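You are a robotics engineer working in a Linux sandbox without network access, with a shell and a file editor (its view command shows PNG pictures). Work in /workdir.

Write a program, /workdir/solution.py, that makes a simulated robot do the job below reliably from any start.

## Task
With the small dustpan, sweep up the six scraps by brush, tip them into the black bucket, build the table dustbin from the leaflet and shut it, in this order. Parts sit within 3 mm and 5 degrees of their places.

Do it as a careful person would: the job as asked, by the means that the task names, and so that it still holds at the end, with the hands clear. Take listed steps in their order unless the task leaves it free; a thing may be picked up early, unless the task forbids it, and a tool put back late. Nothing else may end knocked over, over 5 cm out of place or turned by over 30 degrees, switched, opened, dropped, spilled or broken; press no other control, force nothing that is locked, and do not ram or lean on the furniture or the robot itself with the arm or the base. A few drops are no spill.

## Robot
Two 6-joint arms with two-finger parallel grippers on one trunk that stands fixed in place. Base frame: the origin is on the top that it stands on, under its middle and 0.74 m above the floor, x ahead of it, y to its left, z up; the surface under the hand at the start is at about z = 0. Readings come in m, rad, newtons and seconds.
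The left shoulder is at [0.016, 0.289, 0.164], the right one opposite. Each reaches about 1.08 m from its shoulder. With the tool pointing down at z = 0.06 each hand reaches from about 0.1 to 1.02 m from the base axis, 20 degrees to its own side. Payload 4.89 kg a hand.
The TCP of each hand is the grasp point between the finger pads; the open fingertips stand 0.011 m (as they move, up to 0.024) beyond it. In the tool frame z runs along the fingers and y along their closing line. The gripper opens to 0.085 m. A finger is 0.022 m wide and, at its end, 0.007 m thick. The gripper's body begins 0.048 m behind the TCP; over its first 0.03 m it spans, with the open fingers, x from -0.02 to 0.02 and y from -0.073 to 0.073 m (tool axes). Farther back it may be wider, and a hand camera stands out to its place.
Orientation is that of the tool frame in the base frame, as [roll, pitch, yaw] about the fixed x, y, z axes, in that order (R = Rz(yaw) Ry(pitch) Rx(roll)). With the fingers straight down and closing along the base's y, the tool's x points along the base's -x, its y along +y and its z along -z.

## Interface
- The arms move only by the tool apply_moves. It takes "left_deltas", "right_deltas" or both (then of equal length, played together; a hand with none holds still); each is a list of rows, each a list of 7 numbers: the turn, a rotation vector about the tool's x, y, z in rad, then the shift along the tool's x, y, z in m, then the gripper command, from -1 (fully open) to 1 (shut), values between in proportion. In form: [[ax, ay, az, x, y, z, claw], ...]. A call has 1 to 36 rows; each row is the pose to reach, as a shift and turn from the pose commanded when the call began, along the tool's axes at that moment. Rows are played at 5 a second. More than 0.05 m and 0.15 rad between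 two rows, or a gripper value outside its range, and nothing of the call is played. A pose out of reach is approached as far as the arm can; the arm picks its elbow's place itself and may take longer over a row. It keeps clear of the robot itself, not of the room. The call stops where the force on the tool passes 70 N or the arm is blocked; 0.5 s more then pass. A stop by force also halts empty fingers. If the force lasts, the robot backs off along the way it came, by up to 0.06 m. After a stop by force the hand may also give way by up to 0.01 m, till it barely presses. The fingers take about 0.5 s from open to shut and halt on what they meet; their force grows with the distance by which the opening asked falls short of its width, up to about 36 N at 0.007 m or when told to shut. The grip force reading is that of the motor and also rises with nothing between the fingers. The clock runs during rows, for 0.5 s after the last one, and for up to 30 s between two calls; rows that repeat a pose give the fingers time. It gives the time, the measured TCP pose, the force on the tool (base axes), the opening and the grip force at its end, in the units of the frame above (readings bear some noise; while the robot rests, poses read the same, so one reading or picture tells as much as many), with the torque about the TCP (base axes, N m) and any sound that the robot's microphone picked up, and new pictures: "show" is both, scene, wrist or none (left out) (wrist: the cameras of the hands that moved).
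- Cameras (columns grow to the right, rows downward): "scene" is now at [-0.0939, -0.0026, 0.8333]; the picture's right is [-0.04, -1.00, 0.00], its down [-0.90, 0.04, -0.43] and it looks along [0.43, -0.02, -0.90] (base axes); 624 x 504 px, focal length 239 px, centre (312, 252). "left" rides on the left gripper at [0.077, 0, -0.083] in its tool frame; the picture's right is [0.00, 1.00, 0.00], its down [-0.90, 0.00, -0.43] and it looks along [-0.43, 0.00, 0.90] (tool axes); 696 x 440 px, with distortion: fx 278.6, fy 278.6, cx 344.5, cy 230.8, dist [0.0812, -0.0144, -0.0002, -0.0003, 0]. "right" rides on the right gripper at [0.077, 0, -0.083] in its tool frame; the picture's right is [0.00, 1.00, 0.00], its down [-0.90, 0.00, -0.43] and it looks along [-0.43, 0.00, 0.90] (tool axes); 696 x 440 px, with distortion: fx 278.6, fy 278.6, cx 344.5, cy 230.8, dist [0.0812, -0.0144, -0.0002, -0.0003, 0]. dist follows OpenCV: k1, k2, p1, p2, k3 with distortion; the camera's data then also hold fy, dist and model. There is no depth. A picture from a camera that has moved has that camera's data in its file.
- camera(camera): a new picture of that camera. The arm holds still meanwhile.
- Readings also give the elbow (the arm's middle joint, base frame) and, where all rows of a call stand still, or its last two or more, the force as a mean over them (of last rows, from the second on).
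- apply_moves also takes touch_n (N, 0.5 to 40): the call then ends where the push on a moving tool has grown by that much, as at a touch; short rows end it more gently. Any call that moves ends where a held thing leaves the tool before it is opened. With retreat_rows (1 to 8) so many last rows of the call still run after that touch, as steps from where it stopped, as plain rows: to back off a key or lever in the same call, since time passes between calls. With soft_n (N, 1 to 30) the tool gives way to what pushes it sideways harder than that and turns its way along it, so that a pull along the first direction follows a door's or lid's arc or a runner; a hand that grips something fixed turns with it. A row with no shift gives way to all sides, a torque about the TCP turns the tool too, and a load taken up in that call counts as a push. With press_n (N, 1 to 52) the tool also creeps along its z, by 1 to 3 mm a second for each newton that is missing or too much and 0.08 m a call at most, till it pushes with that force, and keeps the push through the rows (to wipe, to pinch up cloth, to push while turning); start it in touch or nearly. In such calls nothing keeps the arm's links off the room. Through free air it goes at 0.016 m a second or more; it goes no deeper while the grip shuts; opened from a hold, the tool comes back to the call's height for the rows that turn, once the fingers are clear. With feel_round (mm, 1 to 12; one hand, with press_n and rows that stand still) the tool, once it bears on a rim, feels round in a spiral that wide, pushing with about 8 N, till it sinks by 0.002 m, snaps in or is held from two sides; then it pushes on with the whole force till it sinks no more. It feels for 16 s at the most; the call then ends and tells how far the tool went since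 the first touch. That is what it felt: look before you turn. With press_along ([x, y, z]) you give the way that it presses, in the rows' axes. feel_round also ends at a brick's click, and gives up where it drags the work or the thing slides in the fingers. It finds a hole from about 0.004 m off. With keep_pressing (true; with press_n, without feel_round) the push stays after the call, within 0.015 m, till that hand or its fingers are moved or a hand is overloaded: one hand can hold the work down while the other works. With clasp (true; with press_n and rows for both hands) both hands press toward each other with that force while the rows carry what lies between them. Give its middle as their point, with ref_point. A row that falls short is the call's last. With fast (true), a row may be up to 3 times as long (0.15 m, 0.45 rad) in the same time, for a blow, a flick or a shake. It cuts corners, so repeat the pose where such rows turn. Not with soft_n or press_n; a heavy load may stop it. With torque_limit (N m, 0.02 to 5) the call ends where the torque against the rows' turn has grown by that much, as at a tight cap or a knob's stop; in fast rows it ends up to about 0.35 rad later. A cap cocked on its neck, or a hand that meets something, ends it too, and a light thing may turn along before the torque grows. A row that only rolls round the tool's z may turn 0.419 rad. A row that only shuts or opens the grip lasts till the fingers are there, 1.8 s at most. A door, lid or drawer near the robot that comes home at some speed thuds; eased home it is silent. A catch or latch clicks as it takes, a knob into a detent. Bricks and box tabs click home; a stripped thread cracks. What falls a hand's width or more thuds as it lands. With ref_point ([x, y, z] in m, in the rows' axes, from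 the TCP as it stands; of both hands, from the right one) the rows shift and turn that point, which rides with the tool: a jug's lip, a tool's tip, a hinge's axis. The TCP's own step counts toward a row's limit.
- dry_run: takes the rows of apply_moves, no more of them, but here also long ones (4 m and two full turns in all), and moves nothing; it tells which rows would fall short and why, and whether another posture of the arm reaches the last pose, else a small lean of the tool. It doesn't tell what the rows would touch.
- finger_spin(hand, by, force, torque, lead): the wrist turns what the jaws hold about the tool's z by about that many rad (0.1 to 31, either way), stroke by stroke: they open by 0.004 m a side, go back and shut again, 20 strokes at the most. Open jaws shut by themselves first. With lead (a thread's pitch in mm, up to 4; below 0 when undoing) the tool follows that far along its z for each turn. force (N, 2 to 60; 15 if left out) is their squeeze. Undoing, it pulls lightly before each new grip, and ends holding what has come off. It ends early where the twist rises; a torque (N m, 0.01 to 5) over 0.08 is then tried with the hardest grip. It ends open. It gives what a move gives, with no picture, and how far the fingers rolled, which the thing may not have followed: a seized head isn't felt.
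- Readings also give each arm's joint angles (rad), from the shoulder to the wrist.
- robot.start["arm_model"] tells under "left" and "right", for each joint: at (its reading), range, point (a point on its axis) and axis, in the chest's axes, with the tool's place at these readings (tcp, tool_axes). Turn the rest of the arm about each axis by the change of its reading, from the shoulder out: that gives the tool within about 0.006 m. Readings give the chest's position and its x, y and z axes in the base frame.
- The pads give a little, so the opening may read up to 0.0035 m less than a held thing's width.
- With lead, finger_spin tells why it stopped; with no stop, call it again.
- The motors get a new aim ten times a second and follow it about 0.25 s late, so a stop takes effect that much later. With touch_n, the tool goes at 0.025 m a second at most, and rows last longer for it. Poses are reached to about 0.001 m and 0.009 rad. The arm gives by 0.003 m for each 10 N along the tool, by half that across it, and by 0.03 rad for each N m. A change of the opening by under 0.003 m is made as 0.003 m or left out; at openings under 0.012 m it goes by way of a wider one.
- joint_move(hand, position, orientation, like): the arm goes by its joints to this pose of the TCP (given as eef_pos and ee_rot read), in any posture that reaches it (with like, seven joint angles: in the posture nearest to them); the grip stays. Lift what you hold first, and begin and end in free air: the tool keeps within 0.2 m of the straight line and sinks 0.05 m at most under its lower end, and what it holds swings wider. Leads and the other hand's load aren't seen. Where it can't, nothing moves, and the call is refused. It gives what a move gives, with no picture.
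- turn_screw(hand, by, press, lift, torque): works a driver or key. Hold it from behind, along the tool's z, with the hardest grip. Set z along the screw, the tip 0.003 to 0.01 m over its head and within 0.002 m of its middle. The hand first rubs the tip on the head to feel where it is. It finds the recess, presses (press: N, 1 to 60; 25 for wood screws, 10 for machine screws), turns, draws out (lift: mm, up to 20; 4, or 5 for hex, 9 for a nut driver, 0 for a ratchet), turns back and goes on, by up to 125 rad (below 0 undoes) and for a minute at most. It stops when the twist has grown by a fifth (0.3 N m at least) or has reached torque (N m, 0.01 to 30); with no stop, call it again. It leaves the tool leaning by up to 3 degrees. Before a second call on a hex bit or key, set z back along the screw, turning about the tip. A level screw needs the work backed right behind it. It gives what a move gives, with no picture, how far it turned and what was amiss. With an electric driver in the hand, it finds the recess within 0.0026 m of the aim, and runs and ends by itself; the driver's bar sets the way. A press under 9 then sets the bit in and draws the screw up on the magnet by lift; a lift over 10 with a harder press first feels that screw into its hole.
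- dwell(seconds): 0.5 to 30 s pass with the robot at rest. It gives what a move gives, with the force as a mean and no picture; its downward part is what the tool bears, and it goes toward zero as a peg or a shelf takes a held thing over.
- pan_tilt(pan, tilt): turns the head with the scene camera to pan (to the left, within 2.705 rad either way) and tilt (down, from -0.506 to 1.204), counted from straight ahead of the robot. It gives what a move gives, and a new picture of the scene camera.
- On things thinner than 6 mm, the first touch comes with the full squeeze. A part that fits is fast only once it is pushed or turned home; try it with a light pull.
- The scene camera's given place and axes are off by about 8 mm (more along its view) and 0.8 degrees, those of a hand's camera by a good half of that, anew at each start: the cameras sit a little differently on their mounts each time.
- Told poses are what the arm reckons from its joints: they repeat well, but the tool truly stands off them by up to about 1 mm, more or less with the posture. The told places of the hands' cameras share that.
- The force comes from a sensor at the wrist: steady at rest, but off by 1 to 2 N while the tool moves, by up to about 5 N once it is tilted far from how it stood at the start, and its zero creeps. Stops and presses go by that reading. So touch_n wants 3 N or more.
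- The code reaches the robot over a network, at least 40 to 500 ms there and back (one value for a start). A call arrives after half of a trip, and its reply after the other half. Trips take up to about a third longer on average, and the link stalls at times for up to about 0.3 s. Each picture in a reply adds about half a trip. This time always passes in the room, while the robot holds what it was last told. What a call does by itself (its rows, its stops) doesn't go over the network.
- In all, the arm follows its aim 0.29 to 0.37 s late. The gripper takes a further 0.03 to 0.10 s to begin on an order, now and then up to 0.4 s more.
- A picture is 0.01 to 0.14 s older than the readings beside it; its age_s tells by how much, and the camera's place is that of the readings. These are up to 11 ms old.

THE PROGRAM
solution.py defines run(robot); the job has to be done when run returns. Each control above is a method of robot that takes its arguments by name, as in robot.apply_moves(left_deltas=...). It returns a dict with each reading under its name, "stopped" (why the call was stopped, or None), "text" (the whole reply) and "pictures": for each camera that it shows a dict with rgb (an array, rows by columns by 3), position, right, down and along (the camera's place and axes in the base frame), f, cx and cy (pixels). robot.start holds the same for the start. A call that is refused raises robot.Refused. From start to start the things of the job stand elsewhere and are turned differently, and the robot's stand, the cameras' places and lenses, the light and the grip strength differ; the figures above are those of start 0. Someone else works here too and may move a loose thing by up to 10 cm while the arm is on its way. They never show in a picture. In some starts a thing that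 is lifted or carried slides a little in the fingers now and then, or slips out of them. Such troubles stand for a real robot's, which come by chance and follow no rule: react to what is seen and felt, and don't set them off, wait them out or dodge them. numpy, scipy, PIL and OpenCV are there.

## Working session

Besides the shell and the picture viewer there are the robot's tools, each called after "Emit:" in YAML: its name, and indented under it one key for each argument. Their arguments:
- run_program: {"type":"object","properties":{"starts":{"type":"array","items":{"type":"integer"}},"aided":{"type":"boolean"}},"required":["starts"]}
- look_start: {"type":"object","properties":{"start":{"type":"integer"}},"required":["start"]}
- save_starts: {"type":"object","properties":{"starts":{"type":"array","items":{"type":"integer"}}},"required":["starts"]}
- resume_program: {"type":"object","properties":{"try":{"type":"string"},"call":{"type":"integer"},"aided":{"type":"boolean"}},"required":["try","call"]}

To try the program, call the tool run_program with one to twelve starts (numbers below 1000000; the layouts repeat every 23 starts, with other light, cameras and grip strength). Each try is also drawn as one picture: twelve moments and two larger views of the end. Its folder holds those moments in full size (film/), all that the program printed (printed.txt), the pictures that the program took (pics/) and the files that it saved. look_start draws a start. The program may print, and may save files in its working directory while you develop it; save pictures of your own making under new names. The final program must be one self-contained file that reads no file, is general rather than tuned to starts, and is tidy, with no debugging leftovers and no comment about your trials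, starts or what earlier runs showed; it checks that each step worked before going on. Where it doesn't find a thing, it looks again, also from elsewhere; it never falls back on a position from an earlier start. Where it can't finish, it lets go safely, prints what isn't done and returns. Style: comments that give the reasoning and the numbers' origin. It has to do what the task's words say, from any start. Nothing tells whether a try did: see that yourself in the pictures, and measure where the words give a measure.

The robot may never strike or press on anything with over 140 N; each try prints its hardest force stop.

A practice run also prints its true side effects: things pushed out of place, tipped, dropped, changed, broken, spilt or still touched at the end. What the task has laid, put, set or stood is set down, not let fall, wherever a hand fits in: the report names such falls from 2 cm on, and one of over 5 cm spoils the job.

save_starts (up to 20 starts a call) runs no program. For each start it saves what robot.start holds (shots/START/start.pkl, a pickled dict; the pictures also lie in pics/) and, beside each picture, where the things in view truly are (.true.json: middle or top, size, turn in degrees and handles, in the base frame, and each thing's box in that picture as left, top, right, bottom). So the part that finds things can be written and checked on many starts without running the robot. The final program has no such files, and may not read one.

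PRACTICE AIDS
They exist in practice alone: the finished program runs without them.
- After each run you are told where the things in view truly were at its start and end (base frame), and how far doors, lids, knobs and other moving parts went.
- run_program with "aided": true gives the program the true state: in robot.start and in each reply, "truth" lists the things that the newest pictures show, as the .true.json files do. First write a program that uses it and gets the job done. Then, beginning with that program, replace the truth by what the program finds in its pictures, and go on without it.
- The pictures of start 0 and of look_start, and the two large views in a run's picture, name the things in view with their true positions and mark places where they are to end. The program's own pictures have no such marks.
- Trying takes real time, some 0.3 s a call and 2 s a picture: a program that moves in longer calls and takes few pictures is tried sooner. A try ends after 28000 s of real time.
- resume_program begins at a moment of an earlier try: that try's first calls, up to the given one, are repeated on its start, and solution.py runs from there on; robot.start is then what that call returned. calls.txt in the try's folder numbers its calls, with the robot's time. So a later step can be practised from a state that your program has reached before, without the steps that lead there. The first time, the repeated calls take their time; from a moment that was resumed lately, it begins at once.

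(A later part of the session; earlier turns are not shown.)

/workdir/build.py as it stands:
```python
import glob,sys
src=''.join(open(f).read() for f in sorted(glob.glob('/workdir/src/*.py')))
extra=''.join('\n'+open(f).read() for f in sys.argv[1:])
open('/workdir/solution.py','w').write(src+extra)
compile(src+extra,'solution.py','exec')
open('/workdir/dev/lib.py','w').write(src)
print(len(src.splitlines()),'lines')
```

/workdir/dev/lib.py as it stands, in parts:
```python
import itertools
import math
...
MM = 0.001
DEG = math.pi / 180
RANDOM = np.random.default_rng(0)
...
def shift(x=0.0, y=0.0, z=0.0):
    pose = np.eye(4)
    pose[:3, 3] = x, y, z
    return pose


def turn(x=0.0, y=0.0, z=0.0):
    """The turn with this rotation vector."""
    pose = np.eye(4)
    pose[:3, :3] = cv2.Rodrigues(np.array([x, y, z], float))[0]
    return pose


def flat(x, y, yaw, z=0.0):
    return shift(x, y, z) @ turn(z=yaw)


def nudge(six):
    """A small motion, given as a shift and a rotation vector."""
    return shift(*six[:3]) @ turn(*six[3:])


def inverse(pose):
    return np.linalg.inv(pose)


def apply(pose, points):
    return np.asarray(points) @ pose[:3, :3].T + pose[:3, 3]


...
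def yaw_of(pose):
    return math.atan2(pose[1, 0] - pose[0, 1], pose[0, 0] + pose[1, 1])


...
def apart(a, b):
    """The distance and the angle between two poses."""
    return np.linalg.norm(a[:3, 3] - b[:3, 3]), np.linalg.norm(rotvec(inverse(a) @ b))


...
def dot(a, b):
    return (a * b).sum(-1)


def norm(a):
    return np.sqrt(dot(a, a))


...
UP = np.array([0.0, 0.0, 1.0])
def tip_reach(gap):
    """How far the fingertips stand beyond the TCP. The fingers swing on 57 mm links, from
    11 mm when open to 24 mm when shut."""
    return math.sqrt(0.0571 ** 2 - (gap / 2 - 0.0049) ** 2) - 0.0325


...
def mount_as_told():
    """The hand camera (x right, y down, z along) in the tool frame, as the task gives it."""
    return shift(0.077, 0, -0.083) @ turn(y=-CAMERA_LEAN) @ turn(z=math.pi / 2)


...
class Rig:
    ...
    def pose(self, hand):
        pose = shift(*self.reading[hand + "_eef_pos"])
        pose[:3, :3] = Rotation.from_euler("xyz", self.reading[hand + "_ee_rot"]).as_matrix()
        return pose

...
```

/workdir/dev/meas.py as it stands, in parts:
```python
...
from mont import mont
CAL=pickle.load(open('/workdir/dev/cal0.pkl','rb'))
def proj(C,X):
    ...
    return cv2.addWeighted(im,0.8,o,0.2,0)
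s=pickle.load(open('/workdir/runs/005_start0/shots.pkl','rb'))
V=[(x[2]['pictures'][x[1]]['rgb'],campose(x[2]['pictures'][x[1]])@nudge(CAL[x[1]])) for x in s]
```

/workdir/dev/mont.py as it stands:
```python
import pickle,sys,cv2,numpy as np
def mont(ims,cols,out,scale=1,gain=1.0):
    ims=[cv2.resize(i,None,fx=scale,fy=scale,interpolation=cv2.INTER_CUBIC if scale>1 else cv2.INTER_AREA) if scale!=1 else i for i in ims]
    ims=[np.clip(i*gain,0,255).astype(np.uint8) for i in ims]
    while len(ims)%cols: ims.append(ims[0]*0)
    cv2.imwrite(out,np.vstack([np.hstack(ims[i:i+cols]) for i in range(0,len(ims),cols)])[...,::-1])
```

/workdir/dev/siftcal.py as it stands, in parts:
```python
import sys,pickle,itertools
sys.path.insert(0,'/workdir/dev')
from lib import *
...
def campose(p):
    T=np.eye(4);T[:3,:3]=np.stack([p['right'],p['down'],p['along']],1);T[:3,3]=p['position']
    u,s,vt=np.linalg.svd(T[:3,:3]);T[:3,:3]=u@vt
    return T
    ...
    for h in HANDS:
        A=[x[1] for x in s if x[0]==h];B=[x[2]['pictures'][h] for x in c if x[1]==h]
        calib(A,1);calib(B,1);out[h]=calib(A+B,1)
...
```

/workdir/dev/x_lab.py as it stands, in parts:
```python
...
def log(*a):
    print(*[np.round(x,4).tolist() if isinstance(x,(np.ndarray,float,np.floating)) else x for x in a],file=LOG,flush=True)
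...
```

View /workdir/pics/t.png

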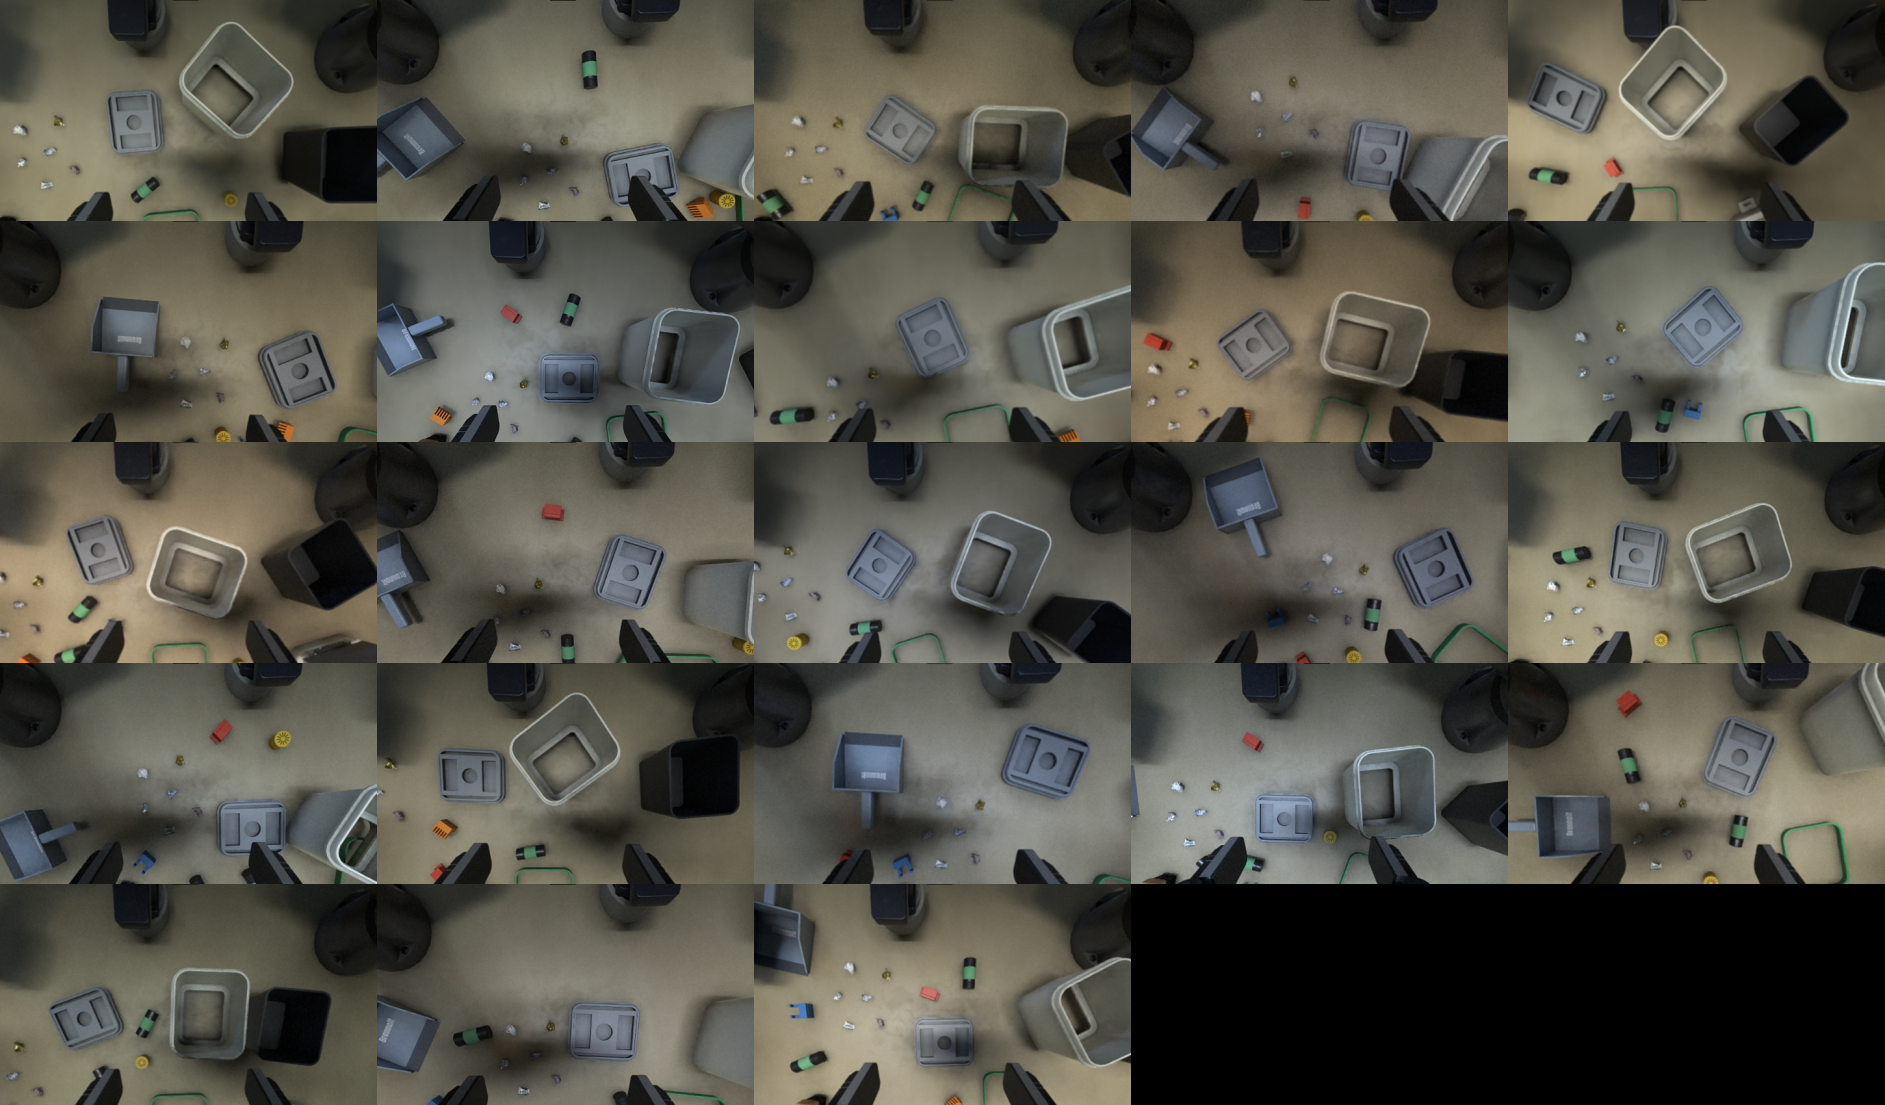

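```bash
cd /workdir; cat > src/40_shapes.py <<'E'
# ---------------------------------------------------------------------------------------
# Shapes. One model of each thing serves both to keep clear of it and to find it in pictures.
# ---------------------------------------------------------------------------------------

class Prism:
    """A prism over a rounded rectangle, given in mm; with a wall it is a tube. Its role is
    "solid", "plain" (a solid whose edges are given apart) or "recess" (only its rim counts)."""

    def __init__(self, wide, deep, low, high, x=0, y=0, corner=0, wall=0, frame=np.eye(4), role="solid"):
        self.frame = frame @ shift(x * MM, y * MM, (low + high) / 2 * MM)
        self.half = np.array([wide, deep, high - low]) * MM / 2
        self.corner, self.wall, self.role = corner * MM, wall * MM, role

    def outline(self, inset, step):
        """Points round the section, and the outward normals there."""
        radius, (a, b) = max(self.corner - inset, 0), self.half[:2] - inset
        points, normals = [], []
        for quarter in range(4):
            c, s = math.cos(quarter * math.pi / 2), math.sin(quarter * math.pi / 2)
            side = spread(2 * (b - radius), step) * 2 * (b - radius) - (b - radius)
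            arc = spread(radius * math.pi / 2, step) * math.pi / 2
            normal = np.array([(1, 0)] * len(side) + [(math.cos(t), math.sin(t)) for t in arc]).reshape(-1, 2)
            centre = np.array([(a - radius, t) for t in side] + [(a - radius, b - radius)] * len(arc)).reshape(-1, 2)
            spin = np.array([[c, s, 0], [-s, c, 0]])
            points.append((centre + radius * normal) @ spin)
            normals.append(normal @ spin)
            a, b = b, a
        return np.concatenate(points), np.concatenate(normals)

    def edges(self, step):
        """Rows of a point, the edge's direction, a point that must be in free air for the
        edge to exist, and a normal if the edge is only the outline of a rounded corner."""
        rows = []
        for inset, out in ((0, 1), (self.wall, -1))[:2 if self.wall else 1]:
            points, normals = self.outline(inset, step)
            for end in (1,) if self.role == "recess" else (1, -1):
                rim = points + end * self.half[2] * UP
                free = rim + (MM * UP if self.role == "recess" else 0.7 * MM * out * normals - 0.3 * MM * end * UP)
                rows.append(np.hstack([rim, np.cross(UP, normals), free, 0 * rim]))
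        rounded = self.corner > 2 * MM
        for angle in np.arange(4, 360, 8) * DEG if rounded else np.arange(45, 360, 90) * DEG:
            normal = np.array([math.cos(angle), math.sin(angle), 0])
            foot = np.sign(normal) * (self.half - self.corner) + self.corner * normal
            for part in spread(2 * self.half[2], step) if self.role != "recess" else ():
                point = foot + (2 * part - 1) * self.half[2] * UP
                rows.append(np.concatenate([point, UP, point + 0.7 * MM * normal, normal * rounded])[None])
        rows = np.concatenate(rows).reshape(-1, 4, 3) @ self.frame[:3, :3].T
        rows[:, ::2] += self.frame[:3, 3]
        return rows


def spread(length, step):
    """Even fractions along a length, about a step apart."""
    count = round(length / step)
    return (np.arange(count) + 0.5) / max(count, 1)


class Shape:
    """A union of prisms. Strokes are further edges, as lists of corner points in mm."""

    def __init__(self, prisms, strokes=(), step=0.004):
        solids = [prism for prism in prisms if prism.role != "recess"]
        into = inverse(np.array([prism.frame for prism in solids]))
        self.axes = into[:, :3, :3].transpose(2, 1, 0).reshape(3, -1).astype("f4")
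        self.origins = into[:, :3, 3].T.astype("f4")
        self.half = np.array([prism.half for prism in solids], "f4").T
        self.corner = np.array([prism.corner for prism in solids], "f4")
        self.wall = np.array([prism.wall or 9.0 for prism in solids], "f4")
        skin = np.concatenate([apply(prism.frame, prism.outline(0, max(0.012, step))[0] + z * prism.half[2] * UP)
                               for prism in solids for z in np.linspace(-1, 1, 2 + int(prism.half[2] / 0.015))])
        rows = [prism.edges(step) for prism in prisms if prism.role != "plain"]
        for stroke in strokes:
            for a, b in itertools.pairwise(np.array(stroke, float) * MM):
                rows += [[(a + t * (b - a), (b - a) / norm(b - a), UP, 0 * UP)] for t in spread(norm(b - a), step)]
        rows = np.concatenate(rows) if rows else np.zeros((0, 4, 3))
        self.points, self.tangents, _, self.normals = rows[self.distance(rows[:, 2]) > 0].transpose(1, 0, 2)
        self.skin = skin if len(skin) else self.points
        both = np.concatenate([self.skin, self.points])
        self.low, self.high = both.min(0), both.max(0)
        self.middle = (self.low + self.high) / 2
        self.radius = norm(both - self.middle).max() + 0.003

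    def distance(self, points):
        """Signed distance of points, given in the shape's frame."""
        local = (points.astype("f4") @ self.axes).reshape(len(points), 3, len(self.wall)) + self.origins
        x, y, z = (np.abs(local) - self.half).transpose(1, 0, 2)
        across = outside(x + self.corner, y + self.corner) - self.corner
        return outside(np.maximum(across, -self.wall - across), z).min(1)


def outside(a, b):
    """Signed distance from the corner a <= 0, b <= 0."""
    return np.sqrt(np.maximum(a, 0) ** 2 + np.maximum(b, 0) ** 2) + np.minimum(np.maximum(a, b), 0)


def mirrored(stroke):
    return [stroke, [(-x, y, z) for x, y, z in stroke]]


E
cat > src/41_parts.py <<'E'
# The parts, measured in close pictures. Each has its origin in the middle of its foot.
PLINTH = Shape([Prism(130, 110, 0, 12, corner=20), Prism(121, 101, 12, 22, corner=16, wall=4),
                Prism(112, 80, 12, 19), Prism(30, 30, 12, 19, corner=15, role="recess")]
               + [Prism(28, 62, 12, 19, x=x, role="recess") for x in (-38, 38)])
LYING = shift(z=0.0125) @ turn(x=math.pi / 2)
ROLL = Shape([Prism(25, 25, -30, 30, corner=12.5, frame=LYING),
              Prism(25, 25, -12, 12, corner=12.5, frame=LYING)], step=0.002)
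POD = Shape([Prism(28, 28, 0, 24, corner=14)], step=0.002)
SHELL = Shape([Prism(130, 110, 0, 138, corner=20, wall=2.5), Prism(137, 117, 124, 128, corner=23, wall=4),
               Prism(126, 106, 30, 34, corner=18, wall=12)], step=0.006)
BUCKET = Shape([Prism(118, 98, 0, 114, corner=14, wall=3), Prism(113, 93, 0, 3, corner=12)], step=0.006)
HOOP = Shape([Prism(128, 108, 0, 12, corner=19, wall=4)])
# The collar's hinge is on its +y side. The tenons are named after the clips that go on them,
# as the leaflet's view from above has them; a clip's +x points away from the bin.
TENONS = {"hook": flat(-0.083, 0, math.pi), "comb": flat(0.083, 0, 0), "label": flat(0, -0.073, -math.pi / 2)}
COLLAR = Shape([Prism(138, 118, 0, 26, corner=24, wall=3), Prism(136, 116, 24, 30, corner=23, wall=14)]
               + [Prism(25, 34, 2, 5, x=-2.5, frame=frame) for frame in TENONS.values()]
               + [Prism(6, 16, 5, 17, frame=frame) for frame in TENONS.values()]
               + [Prism(12, 6, 30, 36, x=x, y=54) for x in (-36, 36)])
HINGE = shift(0, 0.054, 0.032)
LID_OPEN = 96 * DEG
LID = Shape([Prism(124, 104, -1, 2, y=-54, corner=14), Prism(40, 20, -1, 2, y=-112)], step=0.006)
COMB = Shape([Prism(14, 30, 0, 22)] + [Prism(15, 2.4, 12, 20, x=14.5, y=y) for y in np.linspace(-13.5, 13.5, 6)],
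             step=0.002)
HOOK = Shape([Prism(14, 30, 0, 22)] + [Prism(17, 5, 10, 15, x=15.5, y=y) for y in (-11, 11)]
             + [Prism(4, 5, 15, 24, x=22, y=y) for y in (-11, 11)], step=0.002)
LABEL = Shape([Prism(14, 30, 0, 22), Prism(3, 42, 4, 22, x=8.5), Prism(7, 18, -1, 0, role="recess")], step=0.002)
# The dustpan's origin is the middle of its lip, and its handle points along +y.
SLOPE = shift(0, 0.055, 0.04) @ turn(x=0.56)
PAN = Shape([Prism(110, 80, 0, 3, y=60, role="plain"), Prism(110, 20, 0, 1.5, y=10, role="plain"),
             Prism(110, 3, 0, 40, y=99, role="plain"), Prism(16, 70, 26, 38, y=135, corner=2)]
            + [Prism(3, 45, 0, 40, x=x, y=77.5, role="plain") for x in (-53.5, 53.5)]
            + [Prism(3, 52, -8, 0, x=x, y=-26, frame=SLOPE, role="plain") for x in (-53.5, 53.5)]
            + [Prism(3, 25, 0, 20, x=x, y=43, role="plain") for x in (-53.5, 53.5)],
            mirrored([(0, 0, 0), (55, 0, 0), (55, 100.5, 0), (0, 100.5, 0)])
            + mirrored([(55, 0, 5), (55, 55, 40), (55, 100.5, 40), (0, 100.5, 40)])
            + mirrored([(52, 0, 5), (52, 55, 40), (52, 97.5, 40), (0, 97.5, 40)])
            + mirrored([(0, 20, 3), (52, 20, 3), (52, 97.5, 3), (0, 97.5, 3)])
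            + mirrored([(55, 100.5, 0), (55, 100.5, 40)]))
BRUSH = Shape([Prism(85, 34, 30, 54, corner=5), Prism(78, 26, 0, 30)], step=0.003)
SCRAP = Shape([Prism(22, 22, 0, 13, corner=11)])


def gripper_shape(gap):
    """What the hand's own camera sees of the fingers: the pads and the links behind them."""
    tip, face = tip_reach(gap) / MM, gap / 2 / MM
    return Shape([Prism(wide, deep, tip - back, tip - front, y=side * (face + off + deep / 2), role="plain")
                  for side in (-1, 1) for wide, deep, back, front, off in
                  ((23, 8.5, 39, -0.5, -0.3), (18, 12, 45, 4, 4), (30, 22, 70, 30, 3), (42, 50, 100, 42, 6))])


E
cat > src/50_sight.py <<'E'
# ---------------------------------------------------------------------------------------
# Things and pictures.
# ---------------------------------------------------------------------------------------

class Thing:
    """A shape at a pose. Riders are the things that move with it."""

    def __init__(self, name, shape, pose=None):
        self.name, self.shape, self.pose = name, shape, pose
        self.riders = []

    def group(self):
        return [self] + [thing for rider in self.riders for thing in rider.group()]

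    def move(self, motion):
        for thing in self.group():
            thing.pose = motion @ thing.pose

    def put(self, pose):
        if self.pose is None:
            self.pose = np.eye(4)
        self.move(pose @ inverse(self.pose))

    def middle(self):
        return apply(self.pose, self.shape.middle)

    def distance(self, points):
        return self.shape.distance(apply(inverse(self.pose), points))


def distance_to(things, points, within):
    """Distance of points (..., xyz) from the nearest thing, exact up to the given distance."""
    flat_points = points.reshape(-1, 3)
    least = np.full(len(flat_points), within, "f4")
    for thing in things:
        local = (flat_points - thing.pose[:3, 3]) @ thing.pose[:3, :3]
        near = np.flatnonzero(((local > thing.shape.low - within) & (local < thing.shape.high + within)).all(1))
        if len(near):
            least[near] = np.minimum(least[near], thing.shape.distance(local[near]))
    return least.reshape(points.shape[:-1])


def hidden(points, eye, things):
    """Which of the points the things hide from an eye; found by stepping along the rays."""
    length = norm(eye - points)
    rays = (eye - points) / length[:, None]
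    result = np.zeros(len(points), bool)
    for thing in things:
        along = dot(thing.middle() - points, rays)
        chord = np.sqrt(np.maximum(thing.shape.radius ** 2 - dot(thing.middle() - points, thing.middle() - points) + along ** 2, 0))
        at, end = np.maximum(along - chord, 1.2 * MM), np.minimum(along + chord, length)
        start, way = apply(inverse(thing.pose), points), rays @ thing.pose[:3, :3]
        for count in range(30):
            live = np.flatnonzero((at < end) & ~result)
            if not len(live):
                break
            gap = thing.shape.distance(start[live] + at[live, None] * way[live])
            result[live] = gap < -0.05 * MM
            at[live] += np.maximum(gap, min(0.6 + 0.3 * count, 2.5) * MM)
    return result


class View:
    """A picture with its camera (x right, y down, z along) and the fingers in front of it."""

    def __init__(self, picture, camera, fingers=None):
        self.rgb, self.camera, self.fingers = picture["rgb"], camera, [fingers] if fingers else []
        self.lens = np.array([[picture["f"], 0, picture["cx"]], [0, picture.get("fy", picture["f"]), picture["cy"]], [0, 0, 1]])
        self.bend = np.array(picture.get("dist", [0.0] * 5), float)

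    @functools.cached_property
    def tones(self):
        """Brightness and two colour axes as logarithms, so that shade changes only the first."""
        if self.rgb is None:
            return None
        red, green, blue = cv2.split(np.log(cv2.GaussianBlur(self.rgb.astype("f4"), (0, 0), 0.7) + 12))
        return cv2.merge([(red + 2 * green + blue) / 4, red - green, (red + green) / 2 - blue])

    def pixels(self, points):
        """Where points show; those behind the camera get a place far outside the picture."""
        x, y, z = np.moveaxis((points - self.camera[:3, 3]) @ self.camera[:3, :3], -1, 0)
        x, y = x / np.maximum(z, 1e-4), y / np.maximum(z, 1e-4)
        k1, k2, p1, p2 = self.bend[:4]
        r2 = np.minimum(x * x + y * y, 3)
        gain = 1 + k1 * r2 + k2 * r2 * r2
        bent = np.stack([x * gain + 2 * p1 * x * y + p2 * (r2 + 2 * x * x), y * gain + p1 * (r2 + 2 * y * y) + 2 * p2 * x * y], -1)
        return np.where(z[..., None] > 0.01, bent * np.diag(self.lens)[:2] + self.lens[:2, 2], -1e4)

    def inside(self, pixels, border=4):
        return ((pixels > border) & (pixels < 2 * self.lens[:2, 2].min() * 0 + np.array(self.rgb.shape[1::-1]) - 1 - border)).all(-1)

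    def rays(self, pixels):
        """Unit directions, in the camera's frame, through these pixels."""
        plane = cv2.undistortPoints(np.asarray(pixels, float).reshape(-1, 1, 2), self.lens, self.bend)[:, 0]
        rays = np.column_stack([plane, np.ones(len(plane))])
        return rays / norm(rays)[:, None]

    def edges(self, group, others):
        """The points and directions of the group's edges that this view can see."""
        eye, points, tangents = self.camera[:3, 3], [], []
        for thing in group:
            point, normal = apply(thing.pose, thing.shape.points), thing.shape.normals @ thing.pose[:3, :3].T
            tangent = thing.shape.tangents @ thing.pose[:3, :3].T
            across = np.cross(tangent, eye - point)
            # A rounded corner makes an edge only where the ray grazes it (its lines are 8 degrees apart).
            keep = np.abs(dot(normal, eye - point)) < math.sin(4 * DEG) * norm(across)
            keep &= self.inside(self.pixels(point)) & (norm(across) > 0.25 * norm(eye - point))
            points.append(point[keep])
            tangents.append(tangent[keep])
        points, tangents = np.concatenate(points), np.concatenate(tangents)
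        seen = ~hidden(points, eye, group + [thing for thing in others if thing not in group] + self.fingers)
        return points[seen], tangents[seen]


def sample(image, pixels, order=cv2.INTER_LINEAR):
    return cv2.remap(image, pixels.astype("f4"), None, order, borderMode=cv2.BORDER_REPLICATE)


PROFILE_STEP = 0.5    # pixels between the samples across an edge
FAINT_EDGE = 0.025    # the change of tone a pixel that counts half: some four times the grain


def edge_profiles(view, points, tangents, frame, reach):
    """For each edge point: the picture's edges across it, as weighted peaks, and how many
    pixels the point goes across its edge with each of the frame's six motions."""
    pixels = view.pixels(points)
    along = view.pixels(points + 1e-4 * tangents) - pixels
    along /= norm(along)[:, None] + 1e-12
    across = along[:, ::-1] * [1, -1]
    slope = np.stack([dot(view.pixels(points + 1e-4 * axis) - pixels, across) / 1e-4 for axis in frame[:3, :3].T], 1)
    levers = np.hstack([slope, np.cross(apply(inverse(frame), points), slope)])
    offsets = np.arange(-reach - 2, reach + 3) * PROFILE_STEP
    spots = pixels[:, None] + offsets[:, None] * across[:, None]
    tones = sum(sample(view.tones, spots + side * along[:, None], cv2.INTER_CUBIC) for side in (-1.2, 0, 1.2)) / 3
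    change = norm(tones[:, 2:] - tones[:, :-2])
    before, here, after = change[:, :-2], change[:, 1:-1], change[:, 2:]
    weights = np.where((here > before) & (here >= after), here ** 2 / (here ** 2 + FAINT_EDGE ** 2), 0)
    places = offsets[2:-2] + PROFILE_STEP * np.clip((after - before) / (2 * (2 * here - before - after) + 1e-9), -0.5, 0.5)
    return weights, places, levers


def best_motion(weights, places, levers, doubt, search):
    """The motion, in units of doubt, that lays the most edge points on edges of the picture:
    first by drawing many and narrowing down on the best, then by least squares."""
    levers, reach, rows = levers * doubt, weights.shape[1] // 2, np.arange(len(weights))
    motion, scatter = np.zeros(6), np.eye(6)
    for _ in range(6 if search else 0):
        blur = np.clip(0.3 * np.sqrt(np.mean(dot(levers @ scatter, levers @ scatter))), 0.6, 3.0)
        bell = -0.5 * (np.arange(-int(4 * blur), int(4 * blur) + 1)[None] * PROFILE_STEP / blur) ** 2
        worth = np.exp(ndimage.grey_dilation(np.log(weights + 1e-3), structure=bell, mode="nearest"))
        worth -= worth.mean(1, keepdims=True)
        worth[:, [0, -1]] = 0
        drawn = motion + RANDOM.standard_normal((400, 6)) @ scatter.T
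        drawn[0] = motion
        some = rows[::1 + len(rows) // 500]
        column = np.clip(np.rint(drawn @ levers[some].T / PROFILE_STEP).astype(int) + reach, 0, 2 * reach)
        order = np.argsort(0.003 * dot(drawn, drawn) - worth[some, column].mean(1))
        motion, elite = drawn[order[0]], drawn[order[:30]] - drawn[order[0]]
        scatter = np.linalg.cholesky(elite.T @ elite / len(elite) + 1e-6 * np.eye(6))
    for blur in (1.0, 0.8, 0.7, 0.6, 0.6):
        misses = places - (levers @ motion)[:, None]
        support = weights * np.exp(-0.5 * (misses / blur) ** 2)
        nearest = support.argmax(1)
        weight, miss = support[rows, nearest], misses[rows, nearest]
        # Neighbouring points err alike, so that ten of them count as one reading good to 0.5 px.
        normal = 0.4 * levers.T @ (weight[:, None] * levers) + np.eye(6)
        motion = motion + np.linalg.solve(normal, 0.4 * levers.T @ (weight * miss) - motion)
    return motion * doubt, weight


def fit(thing, views, others, doubt, frame=None, rounds=3):
    """Moves a thing, with its riders, to where its edges lie on those of the pictures. The doubt
    tells how far off it may be along and about the frame's axes (upright at its middle, if
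    none is given). Returns the share of its visible edges that were met, and their count."""
    frame = shift(*thing.middle()) if frame is None else frame
    doubt, share, count = np.array(doubt, float), 0.0, 0
    for number in range(rounds):
        seen = [(view, *view.edges(thing.group(), others)) for view in views]
        seen = [entry for entry in seen if len(entry[1]) > 5]
        if not seen:
            return 0.0, 0
        nearest = min(norm(view.camera[:3, 3] - points).min() for view, points, _ in seen)
        swing_px = 280 / nearest * (doubt[:3].max() + thing.shape.radius * doubt[3:].max())
        reach = int(np.clip(2 * swing_px, 4, 40) / PROFILE_STEP)
        found = [edge_profiles(view, points, tangents, frame, reach) for view, points, tangents in seen]
        motion, weight = best_motion(*(np.concatenate(part) for part in zip(*found)), doubt, search=number < 2)
        thing.move(frame @ nudge(motion) @ inverse(frame))
        frame = frame @ nudge(motion)
        doubt, share, count = doubt * 0.4, weight.mean(), len(weight)
    return share, count


E
sed -i 's/^import itertools/import functools\nimport itertools/' src/10_geometry.py
sed -i 's/2 \* self.lens\[:2, 2\].min() \* 0 + //' src/50_sight.py
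python3 build.py
cat > dev/ov.py <<'E'
import sys,pickle,glob,time
sys.path.insert(0,'/workdir/dev')
from lib import *
import lib
from mont import mont
from siftcal import campose
CAL=pickle.load(open('/workdir/dev/cal0.pkl','rb'))
def mkview(p,d,gap=0.085):
    C=campose(p); return View(p,C@nudge(d),Thing('f',gripper_shape(gap),C@inverse(mount_as_told())))
s=pickle.load(open('/workdir/runs/005_start0/shots.pkl','rb'))
V5=[mkview(x[2]['pictures'][x[1]],CAL[x[1]]) for x in s]
def load(run): return [mkview(x[2],CAL[x[1]]) if x[1]!='scene' else None for x in pickle.load(open(f'/workdir/runs/{run}/shots.pkl','rb'))]
def overlay(v,things,others=(),size=(460,340),pad=1.15,at=None):
    P,T=v.edges([t for th in things for t in th.group()],list(others)); uv=v.pixels(P)
    al=v.pixels(np.concatenate([apply(t.pose,t.shape.points) for t in (at or things)[0].group()])); al=np.clip(al,0,[696,440])
    c=(al.min(0)+al.max(0))/2; k=min(np.array(size)/(np.ptp(al,axis=0)+6)/pad)
    k=min(k,12)
    M=np.array([[-k,0,size[0]/2+k*c[0]],[0,-k,size[1]/2+k*c[1]]])
    im=cv2.warpAffine(v.rgb,M,size,flags=cv2.INTER_CUBIC); im=(255*np.clip(im/255*1.2,0,1)**0.7).astype(np.uint8)
    for q in uv@M[:,:2].T+M[:,2]: cv2.circle(im,(int(q[0]*16),int(q[1]*16)),14,(255,0,255),-1,cv2.LINE_AA,4)
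    return im
E
cat > dev/t1.py <<'E'
from ov import *
V10=load('010_start0'); S=[mkview(x[1],CAL[x[0]]) for x in pickle.load(open('runs/008_start0/survey.pkl','rb'))[1:]]
col=Thing('collar',COLLAR,flat(0.502,0.404,39.5*DEG)@shift(0,0.0125)); lid=Thing('lid',LID,col.pose@HINGE@turn(x=-LID_OPEN)); col.riders=[lid]
SETS={'plinth':(Thing('p',PLINTH,flat(0.195,-0.018,5*DEG)),[V5[9],V5[10],V5[11],V10[0]]),
'shell':(Thing('s',SHELL,flat(0.146,0.156,50*DEG)),[V10[1],S[11],S[8],S[9]]),
'collar':(col,[V5[8],V10[5],V10[6],V5[7]]),
'pan':(Thing('s',PAN,flat(0.251,-0.421,37*DEG)@shift(0,-0.0855)),[V5[26],V5[25],V10[4],V5[27]]),
'brush':(Thing('s',BRUSH,flat(0.435,-0.292,-10*DEG)),[V10[2],V10[3],V5[25],V5[20]]),
'comb':(Thing('s',COMB,flat(0.453,-0.117,1*DEG)@shift(-0.0075)),V5[14:18]),
'hook':(Thing('s',HOOK,flat(0.458,-0.225,0)@shift(-0.0085)),[V5[18],V5[20],V10[2],V10[3]]),
'label':(Thing('s',LABEL,flat(0.443,-0.381,101*DEG,0.0105)@turn(y=math.pi/2)@shift(0,0,-0.011)),[V5[22],V5[23],V5[24],V10[2]]),
'bucket':(Thing('s',BUCKET,flat(0.264,0.343,2*DEG)),[V5[3],V5[4],S[6],S[11]]),
'hoop':(Thing('s',HOOP,flat(0.444,0.058,96*DEG)),[V5[12],V5[13],S[3],S[4]]),
'roll':(Thing('s',ROLL,flat(0.451,-0.056,103*DEG)),V5[14:18]),
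'pod':(Thing('s',POD,flat(0.357,0.184,0)),[V5[13],V5[8],S[11],S[5]]),
}
if __name__=='__main__':
    ims=[]
    for n in sys.argv[1:]:
        t,vs=SETS[n]; p0=t.pose.copy(); t0=time.time(); q=fit(t,vs,[],[.002,.002,0,0,0,.03]); print(n,q,np.round((t.pose-p0)[:3,3]*1000,1),round(yaw_of(t.pose@inverse(p0))/DEG,1),round(time.time()-t0,2))
        ims+=[overlay(v,[t]) for v in vs]
    mont(ims,4,'pics/t.png')
E
python3 dev/t1.py plinth shell collar pan
```

```text
656 lines
plinth (np.float64(0.4182439193253975), 2235) [0.  0.6 0. ] -0.1 0.17
shell (np.float64(0.4605503252516126), 1205) [-0.6 -0.8  0. ] -0.5 0.1
collar (np.float64(0.37321297479598753), 1975) [-0.2 -0.4  0. ] 0.2 0.21
pan (np.float64(0.4362041633929533), 1219) [-1.3  1.8  0. ] 0.1 0.1
```

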